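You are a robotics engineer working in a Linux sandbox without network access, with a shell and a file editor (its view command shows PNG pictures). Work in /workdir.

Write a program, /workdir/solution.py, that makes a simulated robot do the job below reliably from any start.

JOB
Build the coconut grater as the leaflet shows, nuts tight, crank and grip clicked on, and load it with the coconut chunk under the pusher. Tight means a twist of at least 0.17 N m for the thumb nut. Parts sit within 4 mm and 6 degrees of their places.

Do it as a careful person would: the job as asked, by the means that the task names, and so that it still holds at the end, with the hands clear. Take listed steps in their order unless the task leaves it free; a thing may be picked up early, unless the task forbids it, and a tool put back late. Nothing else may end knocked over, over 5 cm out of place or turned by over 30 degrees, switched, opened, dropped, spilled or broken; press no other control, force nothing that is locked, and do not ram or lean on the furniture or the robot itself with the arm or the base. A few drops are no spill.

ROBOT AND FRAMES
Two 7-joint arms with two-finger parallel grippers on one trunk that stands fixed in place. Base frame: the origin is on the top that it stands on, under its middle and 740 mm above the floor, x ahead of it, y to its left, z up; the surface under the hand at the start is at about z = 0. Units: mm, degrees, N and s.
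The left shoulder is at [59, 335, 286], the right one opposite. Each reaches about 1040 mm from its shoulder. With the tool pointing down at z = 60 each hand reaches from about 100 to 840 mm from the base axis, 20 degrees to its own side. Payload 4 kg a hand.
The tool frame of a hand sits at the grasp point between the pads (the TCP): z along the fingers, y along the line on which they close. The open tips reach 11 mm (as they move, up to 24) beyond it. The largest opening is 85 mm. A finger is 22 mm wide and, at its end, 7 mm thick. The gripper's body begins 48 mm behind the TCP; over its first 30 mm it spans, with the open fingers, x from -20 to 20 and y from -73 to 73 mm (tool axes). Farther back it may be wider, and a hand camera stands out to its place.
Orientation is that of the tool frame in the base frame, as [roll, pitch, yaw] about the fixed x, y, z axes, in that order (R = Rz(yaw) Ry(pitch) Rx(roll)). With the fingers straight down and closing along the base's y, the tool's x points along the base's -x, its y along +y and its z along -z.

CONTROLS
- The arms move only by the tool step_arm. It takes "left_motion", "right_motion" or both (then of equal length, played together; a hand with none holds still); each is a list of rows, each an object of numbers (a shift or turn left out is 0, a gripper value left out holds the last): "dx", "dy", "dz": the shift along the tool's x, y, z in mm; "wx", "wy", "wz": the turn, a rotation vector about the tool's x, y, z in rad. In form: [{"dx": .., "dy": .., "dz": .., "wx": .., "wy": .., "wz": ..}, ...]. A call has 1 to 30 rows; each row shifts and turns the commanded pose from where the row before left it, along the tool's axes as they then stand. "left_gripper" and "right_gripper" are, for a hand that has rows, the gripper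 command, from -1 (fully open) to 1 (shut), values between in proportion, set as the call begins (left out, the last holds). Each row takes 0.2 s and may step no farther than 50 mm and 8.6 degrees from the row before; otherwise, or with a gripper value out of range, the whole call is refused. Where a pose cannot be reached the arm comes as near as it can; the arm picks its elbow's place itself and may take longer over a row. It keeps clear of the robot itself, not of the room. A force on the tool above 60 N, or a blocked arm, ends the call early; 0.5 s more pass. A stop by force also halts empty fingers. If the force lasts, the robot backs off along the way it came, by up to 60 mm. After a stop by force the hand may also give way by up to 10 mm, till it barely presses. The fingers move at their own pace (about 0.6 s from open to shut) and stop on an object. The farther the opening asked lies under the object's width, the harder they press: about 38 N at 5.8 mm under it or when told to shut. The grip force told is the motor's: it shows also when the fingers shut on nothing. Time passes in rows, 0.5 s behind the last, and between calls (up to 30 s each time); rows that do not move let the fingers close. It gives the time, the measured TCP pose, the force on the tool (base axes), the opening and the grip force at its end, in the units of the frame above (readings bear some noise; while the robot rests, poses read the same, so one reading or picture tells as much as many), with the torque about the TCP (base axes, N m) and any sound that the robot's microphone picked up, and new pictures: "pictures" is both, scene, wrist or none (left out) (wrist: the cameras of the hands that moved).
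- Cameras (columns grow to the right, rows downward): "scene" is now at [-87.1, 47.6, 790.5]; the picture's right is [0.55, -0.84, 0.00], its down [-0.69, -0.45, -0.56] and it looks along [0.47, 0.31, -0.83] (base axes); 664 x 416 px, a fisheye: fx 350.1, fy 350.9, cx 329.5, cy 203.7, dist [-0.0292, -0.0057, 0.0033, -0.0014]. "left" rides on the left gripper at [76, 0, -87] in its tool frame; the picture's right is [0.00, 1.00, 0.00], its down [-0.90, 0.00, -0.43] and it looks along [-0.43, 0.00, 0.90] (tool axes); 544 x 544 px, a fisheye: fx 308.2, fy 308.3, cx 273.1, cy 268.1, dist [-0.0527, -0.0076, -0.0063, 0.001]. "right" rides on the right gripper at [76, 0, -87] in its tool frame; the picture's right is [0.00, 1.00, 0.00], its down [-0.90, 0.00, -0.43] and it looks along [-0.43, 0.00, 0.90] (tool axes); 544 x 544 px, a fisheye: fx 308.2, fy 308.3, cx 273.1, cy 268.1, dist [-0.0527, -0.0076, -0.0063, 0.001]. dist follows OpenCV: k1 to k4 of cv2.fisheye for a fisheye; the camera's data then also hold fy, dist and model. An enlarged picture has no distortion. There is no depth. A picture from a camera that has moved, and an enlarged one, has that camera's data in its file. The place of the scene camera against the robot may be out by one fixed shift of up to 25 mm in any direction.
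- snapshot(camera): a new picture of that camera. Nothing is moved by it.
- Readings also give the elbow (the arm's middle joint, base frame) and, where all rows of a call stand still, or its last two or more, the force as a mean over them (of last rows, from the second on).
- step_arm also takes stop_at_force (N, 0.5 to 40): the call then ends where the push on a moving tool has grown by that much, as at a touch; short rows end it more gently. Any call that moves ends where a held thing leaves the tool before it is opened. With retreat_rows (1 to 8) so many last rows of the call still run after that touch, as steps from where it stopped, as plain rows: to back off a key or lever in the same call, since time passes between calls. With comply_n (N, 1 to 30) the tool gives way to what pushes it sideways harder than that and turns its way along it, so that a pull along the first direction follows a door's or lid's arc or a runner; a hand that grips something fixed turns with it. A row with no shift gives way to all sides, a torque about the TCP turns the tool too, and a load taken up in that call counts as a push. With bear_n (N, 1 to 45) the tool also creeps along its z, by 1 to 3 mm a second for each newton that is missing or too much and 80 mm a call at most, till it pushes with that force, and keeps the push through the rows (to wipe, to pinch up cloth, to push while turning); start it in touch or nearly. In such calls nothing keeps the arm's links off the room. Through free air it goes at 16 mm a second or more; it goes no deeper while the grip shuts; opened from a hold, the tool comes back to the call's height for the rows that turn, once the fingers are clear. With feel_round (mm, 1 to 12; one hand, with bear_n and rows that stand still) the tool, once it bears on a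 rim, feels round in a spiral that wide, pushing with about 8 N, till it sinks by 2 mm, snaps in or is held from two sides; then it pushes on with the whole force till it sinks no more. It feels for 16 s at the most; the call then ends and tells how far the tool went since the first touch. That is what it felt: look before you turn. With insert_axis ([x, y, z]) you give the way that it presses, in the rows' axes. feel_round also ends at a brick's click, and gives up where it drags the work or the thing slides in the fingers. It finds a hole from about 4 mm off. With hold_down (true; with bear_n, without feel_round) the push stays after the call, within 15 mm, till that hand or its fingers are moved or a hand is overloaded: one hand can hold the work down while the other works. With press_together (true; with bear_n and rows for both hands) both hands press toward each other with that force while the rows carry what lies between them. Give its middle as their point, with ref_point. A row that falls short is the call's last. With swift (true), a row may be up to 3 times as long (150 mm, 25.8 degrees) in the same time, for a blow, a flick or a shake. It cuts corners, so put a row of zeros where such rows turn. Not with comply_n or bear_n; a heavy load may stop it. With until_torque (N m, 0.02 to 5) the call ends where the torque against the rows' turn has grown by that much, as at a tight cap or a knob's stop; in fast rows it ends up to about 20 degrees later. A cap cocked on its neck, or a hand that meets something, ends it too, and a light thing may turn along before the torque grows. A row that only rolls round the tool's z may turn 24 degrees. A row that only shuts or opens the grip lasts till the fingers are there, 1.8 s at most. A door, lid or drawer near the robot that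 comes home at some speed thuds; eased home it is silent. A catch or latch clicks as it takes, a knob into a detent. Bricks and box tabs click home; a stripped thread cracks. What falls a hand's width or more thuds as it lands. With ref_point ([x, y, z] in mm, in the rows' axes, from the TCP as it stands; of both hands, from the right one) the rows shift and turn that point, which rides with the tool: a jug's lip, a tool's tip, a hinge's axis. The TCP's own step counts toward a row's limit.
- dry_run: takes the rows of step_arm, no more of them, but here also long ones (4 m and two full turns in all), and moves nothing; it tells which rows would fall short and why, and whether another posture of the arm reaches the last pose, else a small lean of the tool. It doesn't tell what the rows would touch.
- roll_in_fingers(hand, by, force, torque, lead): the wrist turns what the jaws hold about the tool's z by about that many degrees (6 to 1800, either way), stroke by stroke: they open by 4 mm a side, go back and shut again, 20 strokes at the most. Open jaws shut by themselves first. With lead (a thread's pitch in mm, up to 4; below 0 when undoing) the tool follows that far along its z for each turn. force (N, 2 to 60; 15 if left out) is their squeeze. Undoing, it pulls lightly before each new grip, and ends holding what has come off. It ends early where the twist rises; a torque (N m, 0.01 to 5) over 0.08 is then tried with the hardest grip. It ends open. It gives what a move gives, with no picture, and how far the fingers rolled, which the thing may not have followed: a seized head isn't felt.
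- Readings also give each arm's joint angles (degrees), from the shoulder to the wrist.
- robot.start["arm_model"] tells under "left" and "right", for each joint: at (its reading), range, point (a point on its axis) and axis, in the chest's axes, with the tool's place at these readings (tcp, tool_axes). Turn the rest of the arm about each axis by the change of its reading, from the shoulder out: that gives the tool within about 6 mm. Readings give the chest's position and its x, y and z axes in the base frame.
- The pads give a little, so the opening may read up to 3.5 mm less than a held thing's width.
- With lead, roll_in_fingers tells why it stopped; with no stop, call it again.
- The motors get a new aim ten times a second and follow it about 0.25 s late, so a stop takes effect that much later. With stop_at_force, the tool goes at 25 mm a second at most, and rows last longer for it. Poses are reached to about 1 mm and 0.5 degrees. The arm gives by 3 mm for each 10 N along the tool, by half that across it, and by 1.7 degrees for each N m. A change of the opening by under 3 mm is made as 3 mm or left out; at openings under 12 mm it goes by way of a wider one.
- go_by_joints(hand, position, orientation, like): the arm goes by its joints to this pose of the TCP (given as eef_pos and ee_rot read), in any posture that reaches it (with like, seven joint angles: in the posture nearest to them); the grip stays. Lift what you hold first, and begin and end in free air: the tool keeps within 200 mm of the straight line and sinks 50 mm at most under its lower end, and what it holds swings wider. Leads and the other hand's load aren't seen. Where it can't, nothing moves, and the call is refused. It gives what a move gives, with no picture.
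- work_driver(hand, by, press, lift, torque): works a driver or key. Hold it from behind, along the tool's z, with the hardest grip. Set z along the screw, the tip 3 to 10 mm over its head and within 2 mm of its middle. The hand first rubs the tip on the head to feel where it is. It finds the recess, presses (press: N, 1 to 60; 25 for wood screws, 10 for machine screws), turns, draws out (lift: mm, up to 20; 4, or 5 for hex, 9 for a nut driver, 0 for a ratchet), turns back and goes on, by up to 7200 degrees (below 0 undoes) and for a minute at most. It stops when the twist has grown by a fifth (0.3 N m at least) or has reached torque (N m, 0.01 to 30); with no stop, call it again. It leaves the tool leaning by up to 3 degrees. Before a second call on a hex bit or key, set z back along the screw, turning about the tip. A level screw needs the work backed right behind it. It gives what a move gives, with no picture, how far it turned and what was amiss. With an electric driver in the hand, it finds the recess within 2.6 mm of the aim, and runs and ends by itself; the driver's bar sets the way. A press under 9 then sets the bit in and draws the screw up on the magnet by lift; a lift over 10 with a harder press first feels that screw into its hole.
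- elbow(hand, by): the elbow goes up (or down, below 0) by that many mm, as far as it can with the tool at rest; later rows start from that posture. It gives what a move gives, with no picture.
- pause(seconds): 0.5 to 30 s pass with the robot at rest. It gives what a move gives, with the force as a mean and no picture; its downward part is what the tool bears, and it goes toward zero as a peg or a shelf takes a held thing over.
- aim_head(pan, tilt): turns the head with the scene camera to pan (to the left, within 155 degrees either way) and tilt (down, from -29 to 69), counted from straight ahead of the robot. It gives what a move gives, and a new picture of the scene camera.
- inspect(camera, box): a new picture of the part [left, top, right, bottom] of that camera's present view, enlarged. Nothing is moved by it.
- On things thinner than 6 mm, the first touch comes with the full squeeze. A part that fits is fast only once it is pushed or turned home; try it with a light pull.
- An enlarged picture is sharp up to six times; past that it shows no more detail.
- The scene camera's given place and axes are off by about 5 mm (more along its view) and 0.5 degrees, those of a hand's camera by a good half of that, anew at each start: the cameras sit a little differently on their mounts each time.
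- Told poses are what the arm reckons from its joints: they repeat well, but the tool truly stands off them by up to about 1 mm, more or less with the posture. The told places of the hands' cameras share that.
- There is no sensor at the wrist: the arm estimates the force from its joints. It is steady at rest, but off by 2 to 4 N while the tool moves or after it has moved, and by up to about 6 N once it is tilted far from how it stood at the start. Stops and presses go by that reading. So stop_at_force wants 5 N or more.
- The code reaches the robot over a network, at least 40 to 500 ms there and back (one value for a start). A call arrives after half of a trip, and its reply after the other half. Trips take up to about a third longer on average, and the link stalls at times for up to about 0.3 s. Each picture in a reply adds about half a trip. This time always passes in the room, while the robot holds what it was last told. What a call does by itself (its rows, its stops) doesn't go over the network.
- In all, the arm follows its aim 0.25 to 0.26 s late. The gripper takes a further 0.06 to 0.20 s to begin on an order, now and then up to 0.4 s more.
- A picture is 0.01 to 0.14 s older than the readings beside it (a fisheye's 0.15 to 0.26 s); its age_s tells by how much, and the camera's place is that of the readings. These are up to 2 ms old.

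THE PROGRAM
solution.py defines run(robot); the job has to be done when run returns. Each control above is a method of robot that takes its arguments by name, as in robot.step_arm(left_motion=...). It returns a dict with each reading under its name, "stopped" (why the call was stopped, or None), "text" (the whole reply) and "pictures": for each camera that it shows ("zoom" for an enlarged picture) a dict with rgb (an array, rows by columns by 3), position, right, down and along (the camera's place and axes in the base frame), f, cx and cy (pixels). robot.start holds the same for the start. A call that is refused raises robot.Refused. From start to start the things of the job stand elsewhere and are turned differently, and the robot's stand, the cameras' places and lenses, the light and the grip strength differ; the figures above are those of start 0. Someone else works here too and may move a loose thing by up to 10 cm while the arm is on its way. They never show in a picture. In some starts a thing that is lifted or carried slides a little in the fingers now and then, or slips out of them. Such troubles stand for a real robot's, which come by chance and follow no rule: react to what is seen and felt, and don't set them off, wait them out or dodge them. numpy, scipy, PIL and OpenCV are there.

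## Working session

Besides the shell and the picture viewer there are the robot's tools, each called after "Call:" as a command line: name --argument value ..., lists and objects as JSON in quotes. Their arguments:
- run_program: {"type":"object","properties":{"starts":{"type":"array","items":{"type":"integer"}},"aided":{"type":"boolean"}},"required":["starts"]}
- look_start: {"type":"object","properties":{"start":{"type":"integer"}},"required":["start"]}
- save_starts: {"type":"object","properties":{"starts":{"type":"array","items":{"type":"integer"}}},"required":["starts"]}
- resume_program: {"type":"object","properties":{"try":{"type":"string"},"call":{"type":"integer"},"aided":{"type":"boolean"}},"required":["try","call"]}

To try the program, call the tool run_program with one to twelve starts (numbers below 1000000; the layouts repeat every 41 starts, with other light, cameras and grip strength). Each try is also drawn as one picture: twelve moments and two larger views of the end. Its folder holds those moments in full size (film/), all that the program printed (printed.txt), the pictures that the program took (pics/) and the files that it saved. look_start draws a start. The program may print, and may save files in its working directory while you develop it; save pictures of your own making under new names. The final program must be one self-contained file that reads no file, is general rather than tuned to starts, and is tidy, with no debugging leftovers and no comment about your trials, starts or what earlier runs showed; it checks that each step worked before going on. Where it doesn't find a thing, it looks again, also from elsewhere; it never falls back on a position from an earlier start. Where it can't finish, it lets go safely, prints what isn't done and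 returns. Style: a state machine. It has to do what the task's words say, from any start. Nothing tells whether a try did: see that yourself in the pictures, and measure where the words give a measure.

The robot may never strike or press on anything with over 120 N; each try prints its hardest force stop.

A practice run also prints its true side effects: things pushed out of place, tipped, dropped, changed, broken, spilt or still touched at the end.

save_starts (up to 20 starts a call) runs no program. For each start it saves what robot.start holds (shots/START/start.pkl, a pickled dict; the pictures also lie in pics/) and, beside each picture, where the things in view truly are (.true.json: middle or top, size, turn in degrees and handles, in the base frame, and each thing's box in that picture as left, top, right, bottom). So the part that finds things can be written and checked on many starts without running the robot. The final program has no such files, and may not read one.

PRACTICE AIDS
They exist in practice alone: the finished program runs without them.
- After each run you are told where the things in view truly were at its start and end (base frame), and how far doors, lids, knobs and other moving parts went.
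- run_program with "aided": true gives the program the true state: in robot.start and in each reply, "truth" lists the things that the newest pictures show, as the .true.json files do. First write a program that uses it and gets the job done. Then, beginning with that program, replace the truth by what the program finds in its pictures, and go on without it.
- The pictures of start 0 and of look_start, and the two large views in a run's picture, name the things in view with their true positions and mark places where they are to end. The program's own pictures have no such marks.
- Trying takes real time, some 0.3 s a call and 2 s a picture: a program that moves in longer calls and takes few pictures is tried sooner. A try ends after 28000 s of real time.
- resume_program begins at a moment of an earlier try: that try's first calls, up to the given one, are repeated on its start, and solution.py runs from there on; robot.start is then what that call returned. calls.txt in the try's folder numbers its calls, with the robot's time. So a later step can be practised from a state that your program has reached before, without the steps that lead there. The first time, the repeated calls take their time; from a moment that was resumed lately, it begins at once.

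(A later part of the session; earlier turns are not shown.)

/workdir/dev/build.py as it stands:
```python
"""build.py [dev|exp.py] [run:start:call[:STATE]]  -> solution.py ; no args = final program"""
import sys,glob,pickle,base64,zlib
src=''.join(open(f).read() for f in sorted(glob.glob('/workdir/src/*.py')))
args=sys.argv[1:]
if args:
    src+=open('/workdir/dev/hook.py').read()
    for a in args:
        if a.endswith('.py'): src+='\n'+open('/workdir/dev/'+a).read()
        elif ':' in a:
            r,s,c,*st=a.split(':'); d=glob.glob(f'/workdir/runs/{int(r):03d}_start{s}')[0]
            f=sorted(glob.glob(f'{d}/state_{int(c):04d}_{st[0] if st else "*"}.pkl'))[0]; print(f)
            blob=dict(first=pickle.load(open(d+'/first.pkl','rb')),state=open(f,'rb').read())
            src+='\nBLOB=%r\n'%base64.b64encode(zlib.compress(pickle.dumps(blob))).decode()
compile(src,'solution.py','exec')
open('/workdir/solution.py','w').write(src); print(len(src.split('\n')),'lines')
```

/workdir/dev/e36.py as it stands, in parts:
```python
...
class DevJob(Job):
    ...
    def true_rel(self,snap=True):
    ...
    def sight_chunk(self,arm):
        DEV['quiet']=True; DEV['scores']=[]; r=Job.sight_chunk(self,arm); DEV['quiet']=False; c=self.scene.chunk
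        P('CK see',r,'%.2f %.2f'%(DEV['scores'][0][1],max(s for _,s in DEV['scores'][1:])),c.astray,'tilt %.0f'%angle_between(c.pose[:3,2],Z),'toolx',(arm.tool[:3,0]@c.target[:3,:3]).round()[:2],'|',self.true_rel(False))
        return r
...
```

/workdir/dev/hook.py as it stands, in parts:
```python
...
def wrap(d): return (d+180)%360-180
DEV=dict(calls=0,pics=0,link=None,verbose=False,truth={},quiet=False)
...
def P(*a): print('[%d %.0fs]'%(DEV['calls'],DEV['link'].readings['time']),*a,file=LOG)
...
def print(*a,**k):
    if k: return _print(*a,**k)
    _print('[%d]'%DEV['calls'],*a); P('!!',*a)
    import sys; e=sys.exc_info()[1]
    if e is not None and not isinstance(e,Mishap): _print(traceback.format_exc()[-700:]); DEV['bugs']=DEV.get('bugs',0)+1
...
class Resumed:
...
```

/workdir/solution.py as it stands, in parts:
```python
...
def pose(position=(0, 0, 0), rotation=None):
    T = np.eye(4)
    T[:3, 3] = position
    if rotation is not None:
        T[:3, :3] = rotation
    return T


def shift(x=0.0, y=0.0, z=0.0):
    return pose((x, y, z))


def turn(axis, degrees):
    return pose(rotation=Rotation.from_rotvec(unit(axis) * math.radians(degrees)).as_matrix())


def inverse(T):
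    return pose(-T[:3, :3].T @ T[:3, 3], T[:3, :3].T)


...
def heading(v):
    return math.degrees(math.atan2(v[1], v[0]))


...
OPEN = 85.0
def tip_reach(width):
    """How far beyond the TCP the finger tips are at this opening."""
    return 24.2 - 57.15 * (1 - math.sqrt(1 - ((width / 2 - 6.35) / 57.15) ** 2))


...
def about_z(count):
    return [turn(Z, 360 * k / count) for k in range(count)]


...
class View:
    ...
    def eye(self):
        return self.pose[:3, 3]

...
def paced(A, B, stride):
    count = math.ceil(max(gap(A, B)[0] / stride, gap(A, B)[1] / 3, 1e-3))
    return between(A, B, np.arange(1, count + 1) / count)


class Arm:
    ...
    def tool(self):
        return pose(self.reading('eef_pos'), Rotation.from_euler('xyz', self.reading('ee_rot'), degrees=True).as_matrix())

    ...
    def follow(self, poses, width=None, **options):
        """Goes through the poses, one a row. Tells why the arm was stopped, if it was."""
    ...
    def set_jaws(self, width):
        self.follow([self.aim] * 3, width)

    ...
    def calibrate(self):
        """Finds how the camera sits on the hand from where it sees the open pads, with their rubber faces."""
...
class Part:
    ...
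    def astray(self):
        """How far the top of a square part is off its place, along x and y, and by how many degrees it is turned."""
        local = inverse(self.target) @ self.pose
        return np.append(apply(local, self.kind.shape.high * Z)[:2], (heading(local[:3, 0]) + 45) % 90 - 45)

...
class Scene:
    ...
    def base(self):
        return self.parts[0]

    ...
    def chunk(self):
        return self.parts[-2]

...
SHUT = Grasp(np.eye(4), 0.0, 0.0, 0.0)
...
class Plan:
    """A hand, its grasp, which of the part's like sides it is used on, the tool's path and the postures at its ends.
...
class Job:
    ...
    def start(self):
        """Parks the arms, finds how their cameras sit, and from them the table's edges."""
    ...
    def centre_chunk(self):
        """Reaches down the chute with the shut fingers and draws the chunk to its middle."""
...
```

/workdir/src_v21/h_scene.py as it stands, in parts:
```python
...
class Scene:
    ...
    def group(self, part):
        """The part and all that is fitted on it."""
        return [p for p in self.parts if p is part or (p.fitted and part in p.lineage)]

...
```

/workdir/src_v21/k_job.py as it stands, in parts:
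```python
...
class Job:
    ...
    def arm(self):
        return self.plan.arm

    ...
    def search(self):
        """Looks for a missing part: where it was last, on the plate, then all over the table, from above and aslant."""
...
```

View /workdir/pics/a.jpg

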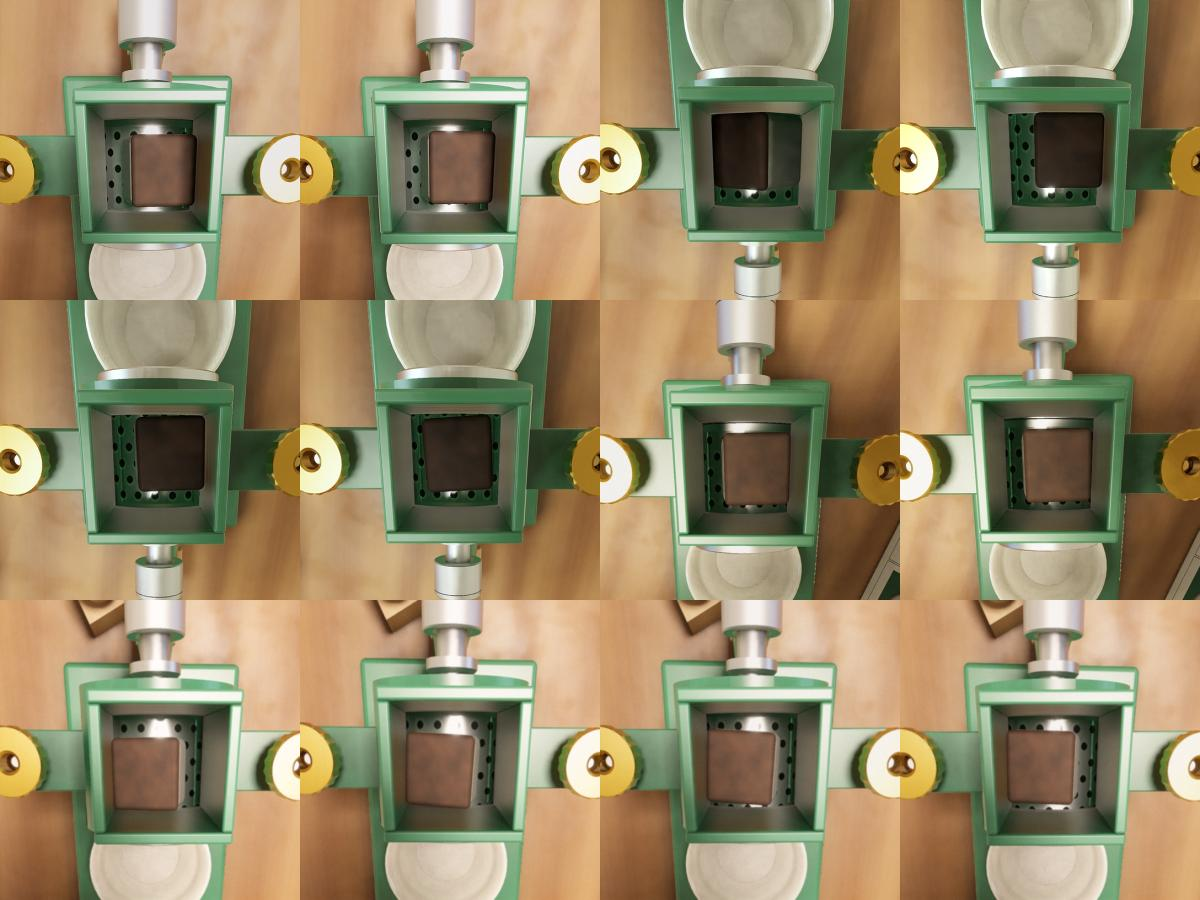

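```bash
cd /workdir && cat > dev/t98.py <<'E'
import glob,pickle,zlib,io,sys,re,numpy as np
from scipy.spatial.transform import Rotation
np.set_printoptions(precision=1,suppress=True)
class Any:
    def __init__(s,*a,**k): pass
class Up(pickle.Unpickler):
    def persistent_load(s,k):
        k=eval(k); return type(k[1],(Any,),{}) if k[0]=='cls' else k
def load(f): return Up(io.BytesIO(zlib.decompress(open(f,'rb').read()))).load()
def tr(d,n):
    t=[t for t in (d.get('readings') or {}).get('truth',[]) if t['name'].endswith(n)]; return t[0] if t else None
rows=[]
for d in sorted(glob.glob('runs/0[4-7]*_start*')):
    try: log=open(d+'/log.txt').read()
    except: continue
    m=re.findall(r'\[(\d+) \d+s\] RELEASE coconut',log)
    if not m: continue
    try: s=load(d+'/state_%04d_RELEASE.pkl'%int(m[-1]))
    except Exception as e: continue
    j=s['job']; rd=s.get('readings')
    if not rd: continue
    side=j['plan'].arm.side; H=j['scene'].parts[6].pose; R=H[:3,:3].T@Rotation.from_euler('xyz',rd[side+'_ee_rot'],degrees=True).as_matrix()
    c,h=tr(s,'chunk'),tr(s,'hood'); before=((np.array(c['centre'])-h['centre'])@H[:3,:3])[:2] if c and h else None
    see=re.search(r'CK see True \S+ \S+ \[(.*?)\]',log); au=re.search(r'audit.*hood\[(.*?)\] y(\S+) .*chunk\[(.*?)\] y(\S+)',log)
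    if see: a=np.array(see.group(1).split(),float)
    elif au: a=np.array(eval(au.group(3)),float)-eval(au.group(1)); a[2]=(float(au.group(4))-float(au.group(2))+45)%90-45
    else: continue
    rows.append(('x' if abs(R[0,1])>0.7 else 'y',tuple(R[:2,2].round(1)+0),tuple(R[:2,1].round()+0),a,before,c and c['tilt'],d[5:]))
for k in 'xy':
    rs=sorted([r for r in rows if r[0]==k],key=lambda r:r[1:3]); A=np.array([r[3] for r in rs])
    print('closing',k,len(rs),'mean',A.mean(0),'rms',np.sqrt((A**2).mean(0)),'|x|>2.2:',(abs(A[:,0])>2.2).sum(),'|yaw|>4.5',(abs(A[:,2])>4.5).sum())
    import itertools
    for key,g in itertools.groupby(rs,key=lambda r:r[1]):
        g=list(g); print('  lean',np.array(key),'x',[float(r[3][0]) for r in g],'\n        y',[round(r[3][1]) for r in g],'\n        yaw',[round(r[3][2]) for r in g])
print([(r[4].round(1).tolist(),r[5],r[3][:2].tolist()) for r in rows if r[4] is not None][:12])
E
python3 dev/t98.py; grep -n "def set_jaws" -A16 src/f_arm.py; grep -n "def follow" -A26 src/f_arm.py
```

```text
closing x 40 mean [-0.5  0.6 -0.4] rms [2.1 3.6 1.6] |x|>2.2: 10 |yaw|>4.5 1
  lean [ 0.  -0.5] x [2.0, 1.0, -1.2, 1.0] 
        y [2, -6, 0, -2] 
        yaw [-1, 0, 1, -2]
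  lean [ 0.  -0.2] x [2.0, 3.0, 1.0, -2.3] 
        y [2, 3, 2, 4] 
        yaw [1, 1, -2, -2]
  lean [0. 0.] x [0.0, -2.0, -3.0, 1.0, -3.0, -4.0, -5.0, 2.0, 1.0, 0.0, 1.0, -1.0, 2.0, -4.0, -2.0, -1.6, -2.3, 1.8, 1.9, 0.0, -0.9, -4.8, -1.4, -0.3, -1.0] 
        y [1, 3, -4, 2, -4, -5, 3, 4, 4, 3, 2, -3, -1, -5, -3, 6, 5, 1, -4, 2, 3, 5, 6, 5, 3] 
        yaw [-1, -1, 1, 0, -1, -2, 0, -2, -3, 0, 0, 1, -6, 0, -1, 0, 0, -1, 3, 0, -1, 0, -1, 1, 1]
  lean [0.  0.2] x [-1.9, 1.2] 
        y [-6, 0] 
        yaw [-1, -1]
  lean [0.  0.3] x [-3.0] 
        y [2] 
        yaw [1]
  lean [0.  0.5] x [1.0, 1.0, 0.0, -0.4] 
        y [3, -4, -3, -3] 
        yaw [0, 2, 0, 0]
closing y 49 mean [-0.2  0.1 -0. ] rms [2.7 3.4 3.2] |x|>2.2: 19 |yaw|>4.5 7
  lean [-0.7  0. ] x [-2.0, 4.8] 
        y [2, -5] 
        yaw [-1, 0]
  lean [-0.5  0. ] x [-1.0, 3.0, -3.0, 1.9, 1.6, 0.7, 4.4] 
        y [2, 0, 4, 0, -1, -1, -6] 
        yaw [-8, 0, -4, -2, -3, -1, 1]
  lean [-0.3  0. ] x [-2.0, 1.0, 5.0, -3.0, 1.1, -0.2, 0.1, 0.0, -0.0, -0.9] 
        y [-4, 2, -1, -5, 0, 6, -6, -3, 5, -3] 
        yaw [0, 0, 3, 2, 0, 0, 2, -3, 5, 2]
  lean [0. 0.] x [4.0, -3.0, 2.0, 5.0, 2.0, -0.3, -1.0, 1.0, 0.0, -1.0, 0.0, -4.2, -1.5] 
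        y [3, 4, 4, -5, 2, 0, 0, -2, 0, -2, -3, 5, 1] 
        yaw [1, 4, -3, 1, -9, -2, -7, 1, 1, 0, 6, 0, 0]
  lean [0.2 0. ] x [-2.0, -3.0, 2.0, -1.0, -4.0, -2.3, -0.3] 
        y [0, 2, -3, 5, 0, 4, 2] 
        yaw [2, -4, 0, 5, -4, 8, 0]
  lean [0.3 0. ] x [6.0, 3.0, -4.6, -1.0, -4.8] 
        y [5, -5, -5, 2, 6] 
        yaw [0, 2, 1, -3, 0]
  lean [0.5 0. ] x [-2.6, -2.0] 
        y [5, -2] 
        yaw [-2, 1]
  lean [0.6 0. ] x [-1.5] 
        y [-3] 
        yaw [2]
  lean [0.7 0. ] x [-4.0, -1.0] 
        y [0, 0] 
        yaw [0, 4]
[([-0.4, -0.9], 1, [6.0, 5.0]), ([-0.1, -0.0], 1, [-2.0, 0.0]), ([-1.1, 3.7], 1, [1.0, 3.0]), ([1.1, 0.3], 1, [0.0, 1.0]), ([-0.8, 0.0], 0, [-2.0, 2.0]), ([0.0, 0.3], 1, [-2.0, 3.0]), ([1.2, 1.1], 1, [2.0, 2.0]), ([0.1, 0.0], 1, [-3.0, -4.0]), ([0.8, 0.2], 1, [-2.0, -4.0]), ([0.9, 0.4], 1, [1.0, 2.0]), ([-0.9, 0.1], 1, [4.0, 3.0]), ([-0.9, 1.3], 1, [-3.0, -4.0])]
118:    def set_jaws(self, width):
119-        self.follow([self.aim] * 3, width)
120-
121-    def back_out(self):
122-        """Goes gently back along the way that the hand came in by."""
123-        self.aim, targets, self.way_out = self.tool, self.way_out, []
124-        return not any(self.feel(target, 25) for target in targets)
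125-
126-    def go(self, goal, more_legs=0):
127-        """Goes straight to a posture by the joints, in legs so short that the robot keeps to that way."""
128-        start, self.balked = self.joints, None
129-        count = math.ceil((np.abs(goal - start) / np.radians((40, 40, 40, 40, 40, 40, 80))).max()) + more_legs
130-        for joints in np.linspace(start, goal, count + 1)[1:]:
131-            T = self.tool_at(joints)
132-            angles = Rotation.from_matrix(T[:3, :3]).as_euler('xyz', degrees=True)
133-            try:
134-                stopped = self.link.call('go_by_joints', hand=self.side, position=T[:3, 3].tolist(),
90:    def follow(self, poses, width=None, **options):
91-        """Goes through the poses, one a row. Tells why the arm was stopped, if it was."""
92-        if width is not None:
93-            options[f'{self.side}_gripper'] = float(np.clip(1 - 2 * width / OPEN, -1, 1))
94-        for first in range(0, len(poses), 30):
95-            rows = []
96-            for T in poses[first:first + 30]:
97-                twist = to_twist(inverse(self.aim) @ T).round(7)
98-                rows.append(dict(zip(('dx', 'dy', 'dz', 'wx', 'wy', 'wz'), twist.tolist())))
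99-                self.aim = T
100-            stopped = self.link.call('step_arm', **{f'{self.side}_motion': rows}, **options)['stopped']
101-            if stopped:
102-                self.aim = self.tool
103-                return stopped
104-        return None
105-
106-    def glide(self, *targets, stride=28.0, width=None):
107-        """Goes through free air, straight from target to target."""
108-        poses = [T for A, B in zip((self.aim, *targets), targets) for T in eased(A, B, stride)]
109-        stopped = self.follow(poses + poses[-1:], width)
110-        if stopped or gap(self.tool, targets[-1])[0] > 4:
111-            self.aim = self.tool
112-            raise Mishap(f'the {self.side} arm did not get through ({stopped or "it fell short"})')
113-
114-    def feel(self, target, force, stride=5.0):
115-        """Goes slowly toward the target; tells whether something stopped it."""
116-        return bool(self.follow(paced(self.aim, target, stride), stop_at_force=force))
```

```bash
cd /workdir && sed -n 28,88p src/f_arm.py; sed -n 140,190p src/f_arm.py; sed -n 675,679p runs/077_start602/calls.txt; cat dev/smoke.py | head -30; ls shots | tr '\n' ' '
```

```text
    count = math.ceil(max(distance / stride, angle / 4.5, 1e-3))
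    weights = np.array([0.5] + [1.0] * (count - 1) + [0.35, 0.15])
    return between(A, B, np.cumsum(weights) / weights.sum())


def paced(A, B, stride):
    count = math.ceil(max(gap(A, B)[0] / stride, gap(A, B)[1] / 3, 1e-3))
    return between(A, B, np.arange(1, count + 1) / count)


class Arm:
    def __init__(self, link, side):
        self.link, self.side = link, side
        self.chain = Chain(link.readings, side)
        self.aim = self.tool
        self.lens = View(link.readings['pictures'][side])
        self.camera = inverse(self.tool) @ self.lens.told
        self.mount = np.eye(4)
        self.load = np.zeros((0, 4))
        self.way_out, self.shunned, self.balked = [], [], None
        self.rest = np.radians([0, -15, 0, 68, 0, 92, 0]) * self.chain.signs

    def reading(self, name):
        return np.array(self.link.readings[f'{self.side}_{name}'], float)

    @property
    def tool(self):
        return pose(self.reading('eef_pos'), Rotation.from_euler('xyz', self.reading('ee_rot'), degrees=True).as_matrix())

    @property
    def joints(self):
        return np.radians(self.reading('joint angles'))

    @property
    def width(self):
        return float(np.clip(self.reading('grip_width'), 0, OPEN))

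    @property
    def force(self):
        return self.reading('wrist_force')

    @property
    def resting(self):
        return bool(np.abs(self.joints - self.rest).max() < 0.2)

    def tool_at(self, joints):
        return self.chain.forward(joints[None])[0][0]

    def spheres(self):
        return np.concatenate([hand_spheres(self.width), self.load])

    def shuns(self, tools):
        """Tells which poses of the tool are like one that the robot has refused to go to."""
        like = np.zeros(tools.shape[:-2], bool)
        for T in self.shunned:
            like |= (np.linalg.norm((tools - T)[..., :3, 3], axis=-1) < 25) & ((tools * T)[..., :3, :3].sum((-1, -2)) > 2.93)
        return like

    def screens(self):
        """The triangles of the gripper, in its own frame."""
        return np.concatenate([linkage(self.width), Shape(pads(self.width)).triangles])
            if stopped:
                raise Mishap(f'the {self.side} arm was stopped on its way ({stopped})')
            if np.abs(self.joints - joints).max() > 0.2:
                return False
        return True

    def look(self, points):
        """An enlarged picture that holds these points."""
        self.lens.pose = self.tool @ self.camera @ self.mount
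        pixels = np.clip(self.lens.project(points), 0, self.lens.size - 1)
        side = int(np.clip(np.ptp(pixels, axis=0).max() + 24, 110, self.lens.size.min()))
        corner = np.clip((pixels.min(0) + pixels.max(0) - side) // 2, 0, self.lens.size - side).astype(int)
        reply = self.link.call('inspect', camera=self.side, box=[*corner.tolist(), *(corner + side).tolist()])
        return self.view(reply['pictures']['zoom'])

    def look_wide(self):
        return self.view(self.link.call('snapshot', camera=self.side)['pictures'][self.side])

    def view(self, picture):
        view = View(picture, self.mount)
        view.screens = apply(self.tool, self.screens())
        return view

    def calibrate(self):
        """Finds how the camera sits on the hand from where it sees the open pads, with their rubber faces."""
        width, best = float(self.reading('grip_width')), 0.6
        shape, self.mount = Shape(pads(width, (0.4, 1.95, 7.1))), np.eye(4)
        for slack in (4.5, 3, 3):
            views = [self.look(apply(self.tool, pad.vertices)) for pad in pads(width)]
            camera = views[0].told
            local = inverse(camera) @ self.tool
            for view in views:
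                view.pose, view.screens = camera, np.zeros((0, 3, 3))
            guess = camera @ inverse(self.mount) @ local
            seen, _ = locate(views, shape, guess, (slack, slack, 1.4 * slack, 0, 0, 0), camera, seeds=8)
            sights = [(view, shape, lambda values: camera @ from_twist(values) @ local) for view in views]
            error, score = fit(sights, (3, 3, 5, 0.005, 0.005, 0.005), (0.7, 0.5, 0.35, 0.35),
                               to_twist(inverse(camera) @ seen @ inverse(local)))
            if score > best:
                self.mount, best = inverse(from_twist(error)), score
            if best > 0.8:
                break
        return best > 0.6


class Mishap(Exception):
    """Something did not go as planned."""


675 1565.2 s go_by_joints
676 1567.0 s step_arm
677 1567.4 s inspect
678 1570.0 s step_arm
679 1572.5 s step_arm
# offline: runs the dev build in solution.py through the centring states with an ideal robot
import os,json,glob,sys
os.makedirs('/tmp/smoke',exist_ok=True); os.chdir('/tmp/smoke')
import types; M=types.ModuleType('sol'); sys.modules['sol']=M; exec(open('/workdir/solution.py').read(),vars(M)); globals().update({k:v for k,v in vars(M).items() if not k.startswith('__')})
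D='/workdir/runs/067_start295'
zooms=[(f,json.load(open(f))) for f in sorted(glob.glob(D+'/pics/*_zoom.json'))[-22:]]
class Fake:
    class Refused(Exception): pass
    def __init__(s): s.start=pickle.load(open(D+'/first.pkl','rb')); s.r={}
    def reply(s,**k): return {**s.r,'text':'','stopped':None,**k}
    def put(s,h,T): s.r[h+'_eef_pos']=T[:3,3].tolist(); s.r[h+'_ee_rot']=Rotation.from_matrix(T[:3,:3]).as_euler('xyz',degrees=True).tolist()
    def step_arm(s,**a):
        for h in('left','right'):
            if h+'_motion' not in a: continue
            assert 1<=len(a[h+'_motion'])<=30; json.dumps(a)
            T=pose(s.r[h+'_eef_pos'],Rotation.from_euler('xyz',s.r[h+'_ee_rot'],degrees=True).as_matrix())
            for row in a[h+'_motion']:
                t=np.array(list(row.values())); assert np.linalg.norm(t[:3])<=50 and np.degrees(np.linalg.norm(t[3:]))<=8.6,t
                T=T@from_twist(t)
            s.put(h,T)
            if h+'_gripper' in a: s.r[h+'_grip_width']=(1-a[h+'_gripper'])*42.5
        return s.reply()
    def go_by_joints(s,hand,position,orientation,like): s.r.update({hand+'_eef_pos':position,hand+'_ee_rot':orientation,hand+'_joint angles':like}); return s.reply()
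    def snapshot(s,camera): return s.reply()
    def inspect(s,camera,box):
        arm=DEV['job'].arms[camera=='right']; eye=(arm.tool@arm.camera)[:3,3]
        f,j=min(zooms,key=lambda z:np.linalg.norm(z[1]['position']-eye))
        return s.reply(pictures={'zoom':{**j,'rgb':np.array(Image.open(f[:-4]+'png'))}})
cls=M.DevJob; wrap_states(cls)
for name,stop in(('state_0605_CHOOSE.pkl','GRASP'),('state_0628_INSERT.pkl','DONE')):
0 1 10 11 12 13 14 15 16 17 18 19 2 20 21 22 23 24 25 26 27 28 29 3 30 31 32 33 34 35 36 37 38 39 4 40 5 6 7 8 9 
```

Call:
save_starts --starts '[602]'

```text
shots/602: start.pkl, pics/000_scene.true.json, pics/000_right.true.json, pics/000_left.true.json
```

```bash
cd /workdir && python3 - <<'E'
import pickle,base64,zlib,numpy as np
f=pickle.load(open('shots/602/start.pkl','rb')); f['pictures']={k:{**v,'rgb':np.zeros_like(v['rgb'])} for k,v in f['pictures'].items()}; f.pop('truth',None)
open('dev/e37a.py','w').write('FIRST=%r\nYAW=-84\n'%base64.b64encode(zlib.compress(pickle.dumps(f))).decode())
E
cat > dev/e37.py <<'E'
def setup(robot):
    robot=Resumed(robot,pickle.loads(zlib.decompress(base64.b64decode(FIRST)))); job=DevJob(robot); DEV.update(job=job,link=job.link,state='X'); sc=job.scene
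    arm=min(job.arms,key=lambda a:a.width); T=arm.tool@shift(70,0,50)@turn(Y,180)@shift(0,0,-23.6-tip_reach(0))
    turned=min(about_z(4),key=lambda t:abs(wrap(heading((T@inverse(t))[:3,0])-YAW))); T=T@inverse(turned); T=pose(T[:3,3])@turn(Z,heading(T[:3,0]))
    sc.base.pose=np.eye(4); sc.base.pose=T@inverse(sc.chunk.ideal); sc.base.lost=False
    for p in sc.parts[1:-1]: p.pose,p.fitted,p.lost=p.target,True,False
    job.part=sc.chunk; job.plan=Plan(arm,SHUT,turned,None,None,None,0); job.centrings=1
    DEV['quiet']=True; arm.set_jaws(OPEN); P('CK cal',arm.calibrate(),arm.side); arm.set_jaws(0); job.sight_chunk(arm); job.sight_chunk(arm)
    return job,arm
def stroke(job,home,start,end,lag,twist,rows=16):
    arm,place=job.arm,job.scene.chunk.target; R=place[:3,:3]; start,end=np.array(start,float),np.array(end,float)
    def at(stand,height): return place@shift(*stand[:2],height)@turn(Z,stand[2])@inverse(place)@home
    def log(w): P('CK  ',w,'aim',(arm.aim-home)[:3,3]@R,'tool',(arm.tool-home)[:3,3]@R,'F',((arm.force-f0)@R).round(),job.true_rel().split(' grip')[0])
    arm.follow(paced(arm.aim,at(start,7),2)); f0=arm.force
    for height in np.arange(1,-8,-1.2):
        arm.follow(paced(arm.aim,at(start,height),1.5)+[at(start,height)])
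        if (arm.tool-arm.aim)[2,3]>lag: break
    log('down')
    stands=np.linspace(start,end,rows+1)[1:]+np.outer(twist*np.tile((1,0,-1,0),rows//4),Z)
    for piece in np.array_split(stands,2):
        s=arm.follow([at(x,height) for x in piece],stop_at_force=20); log(s[:20] if s else 'on')
        if s: break
def run(robot):
    job,arm=setup(robot); c=job.scene.chunk
    for a,b,lag,twist in ((2,3.2,1.8,2.5),(4,5,1.8,0),(4,5,4,0),(4,5,1.8,3),(4,5,0.9,0),(4,5,4,4)):
        s=np.sign(c.astray[0]); y=np.clip(c.astray[1]/2,-2,2); P('CK try',a,b,lag,twist)
        job.draw_chunk=lambda home:stroke(job,home,(s*a,y,0),(-s*b,-y,0),lag,twist)
        job.centre_chunk(); job.sight_chunk(arm)
E
python3 dev/build.py dev e36.py e37a.py e37.py
```

```text
3488 lines
```

Call:
resume_program --try "077_start602" --call 677 --aided true

```text
start 602: the program ran to its end; ended at 1717 s after 100 calls; force stops 0; side effects: none; picture: runs/079_start602/film.png
truly, at the start (base frame, mm): green grater base middle [395.0, 123.0, 23.0], turned -84.0 degrees; white catch bowl middle [406.0, 416.0, 21.0], turned 68.0 degrees; square post middle [503.0, 11.0, 51.0], turned -68.0 degrees; lock pin middle [312.0, -53.0, 9.0], turned 161.0 degrees; drum cradle middle [453.0, 293.0, 35.0], turned -87.0 degrees; grater drum middle [231.0, 53.0, 46.0], turned 160.0 degrees; feed hood middle [188.0, 403.0, 39.0], turned 96.0 degrees; coconut chunk middle [542.0, 154.0, 12.0], turned 98.0 degrees; wooden pusher middle [249.0, -15.0, 35.0], turned -97.0 degrees; thumb nut middle [358.0, -150.0, 12.0], turned -145.0 degrees; thumb nut middle [298.0, -125.0, 12.0], turned 45.0 degrees; grater crank middle [199.0, -120.0, 11.0], turned -172.0 degrees; crank grip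 middle [457.0, -68.0, 11.0], turned 53.0 degrees; brass top nut middle [380.0, -220.0, 11.0], turned -90.0 degrees; rusty cone middle [450.0, -220.0, 26.0], turned -90.0 degrees; pimento mill middle [400.0, -330.0, 81.0], turned -90.0 degrees
truly, at the end (base frame, mm): green grater base middle [395.0, 123.0, 23.0], turned -84.0 degrees; white catch bowl middle [392.0, 156.0, 37.0], turned 103.0 degrees; square post middle [399.0, 84.0, 67.0], turned -85.0 degrees; lock pin middle [390.0, 83.0, 32.0], turned -84.0 degrees; drum cradle middle [399.0, 84.0, 136.0], turned -85.0 degrees; grater drum middle [400.0, 70.0, 150.0], turned -175.0 degrees; feed hood middle [398.0, 83.0, 190.0], turned -84.0 degrees; coconut chunk middle [403.0, 88.0, 187.0], turned 97.0 degrees; wooden pusher middle [249.0, -15.0, 35.0], turned -97.0 degrees; thumb nut middle [343.0, 79.0, 171.0], turned 176.0 degrees; thumb nut middle [454.0, 89.0, 171.0], turned -11.0 degrees; grater crank middle [405.0, 22.0, 117.0], turned 44.0 degrees; crank grip middle [406.0, 6.0, 82.0], turned 5.0 degrees; rusty cone middle [450.0, -220.0, 26.0], turned -90.0 degrees; brass top nut middle [381.0, -229.0, 11.0], turned -93.0 degrees; coconut grater leaflet middle [684.0, 180.0, 133.0], turned -90.0 degrees
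```

```bash
cd /workdir; d=$(ls -d runs/* | tail -1); echo $d; grep "CK " $d/log.txt | cut -d' ' -f4- | cut -c1-150
```

```text
runs/079_start602
cal False left
see False 0.00 0.00 [0. 0. 0.] tilt 0 toolx [-1.  0.] |  hood [ 0.1 -1.2] y-0 chunk [-5.   0.5] y1 t39 grip 2.6
see False 0.00 0.00 [0. 0. 0.] tilt 0 toolx [-1.  0.] |  hood [ 0.1 -1.2] y-0 chunk [-5.   0.5] y1 t39 grip 2.6
try 2 3.2 1.8 2.5
  down aim [-0.  -0.  -1.4] tool [ 0.3 -0.3  0.6] F [-1. -1.  4.]  hood [0.3 0.8] y1 chunk [-5.7  3.6] y0 t0
  on aim [-0.  -0.  -1.4] tool [ 0.  -0.2  0.5] F [ 0. -1.  0.]  hood [ 0.1 -1.2] y-0 chunk [-5.6  4.5] y1 t0
  on aim [-0.  -0.  -1.4] tool [ 0.1 -0.   0.4] F [-1. -0.  2.]  hood [ 0.1 -1.2] y-0 chunk [-5.6  4.5] y1 t1
see False 0.00 0.00 [0. 0. 0.] tilt 0 toolx [-1.  0.] |  hood [ 0.1 -1.2] y1 chunk [-5.6  4.5] y0 t2 grip 1.6
try 4 5 1.8 0
  down aim [-0.  -0.  -1.4] tool [0.8 0.1 0.5] F [-0. -0.  2.]  hood [ 0.1 -1.2] y1 chunk [-5.6  4.5] y0 t2
  on aim [-0.  -0.  -1.4] tool [0.8 0.1 0.4] F [-0. -0.  2.]  hood [ 0.1 -1.2] y1 chunk [-5.6  4.5] y0 t2
  on aim [-0.  -0.  -1.4] tool [0.8 0.1 0.4] F [-0.  0.  2.]  hood [ 0.1 -1.2] y1 chunk [-5.6  4.5] y0 t2
see False 0.00 0.00 [0. 0. 0.] tilt 0 toolx [-1. -0.] |  hood [ 0.1 -1.2] y1 chunk [-4.6  4.5] y0 t2 grip 1.6
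try 4 5 4 0
  down aim [-0.  -0.  -3.8] tool [0.7 0.4 0.5] F [-1. -0.  5.]  hood [ 0.1 -1.2] y1 chunk [-5.6  4.5] y0 t2
  on aim [-0.  -0.  -3.8] tool [0.7 0.5 0.5] F [-1. -0.  5.]  hood [ 0.1 -1.2] y1 chunk [-4.6  4.5] y0 t2
  on aim [-0.  -0.  -3.8] tool [0.7 0.5 0.5] F [-1. -0.  5.]  hood [ 0.1 -1.2] y1 chunk [-4.6  4.5] y0 t2
see False 0.00 0.00 [0. 0. 0.] tilt 0 toolx [-1. -0.] |  hood [ 0.1 -1.2] y1 chunk [-4.5  5.4] y0 t3 grip 1.5
try 4 5 1.8 3
  down aim [-0. -0.  1.] tool [ 0.1 -0.   2.9] F [0. 0. 0.]  hood [ 0.1 -1.2] y1 chunk [-4.5  5.4] y0 t3
  on aim [-0. -0.  1.] tool [ 0.3 -0.3  2.9] F [-1. -1. -1.]  hood [ 0.1 -1.2] y1 chunk [-4.5  5.4] y0 t3
  on aim [-0. -0.  1.] tool [ 0.2 -0.2  2.8] F [ 0. -0. -2.]  hood [ 0.1 -1.2] y1 chunk [-4.5  5.4] y0 t3
see False 0.00 0.00 [0. 0. 0.] tilt 0 toolx [-1.  0.] |  hood [ 0.1 -1.2] y1 chunk [-4.5  5.4] y0 t3 grip 1.5
try 4 5 0.9 0
  down aim [-0. -0.  1.] tool [ 0.4 -0.2  3.3] F [ 1.  0. -0.]  hood [ 0.1 -1.2] y1 chunk [-4.5  5.4] y0 t3
  on aim [-0. -0.  1.] tool [ 0.5 -0.1  3.4] F [ 1.  0. -0.]  hood [ 0.1 -1.2] y1 chunk [-4.5  5.4] y0 t3
  on aim [-0. -0.  1.] tool [ 0.5 -0.1  3.4] F [ 0.  0. -0.]  hood [ 0.1 -1.2] y1 chunk [-4.5  5.4] y0 t3
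see False 0.00 0.00 [0. 0. 0.] tilt 0 toolx [-1.  0.] |  hood [ 0.1 -1.2] y1 chunk [-4.5  5.4] y0 t3 grip 1.5
try 4 5 4 4
  down aim [-0.  -0.  -3.8] tool [0.1 0.1 0.5] F [-0. -0.  3.]  hood [ 0.2 -0.2] y1 chunk [-5.6  4.5] y0 t0
  on aim [-0.  -0.  -3.8] tool [0.2 0.4 0.4] F [-0. -2.  2.]  hood [ 0.1 -1.2] y1 chunk [-4.5  5.4] y-1 t1
  on aim [-0.  -0.  -3.8] tool [0.4 0.1 0.2] F [0. 0. 2.]  hood [ 0.1 -1.2] y1 chunk [-4.5  5.4] y1 t1
see False 0.00 0.00 [0. 0. 0.] tilt 0 toolx [-1. -0.] |  hood [ 0.1 -1.2] y1 chunk [-4.5  5.4] y1 t1 grip -0.5
```

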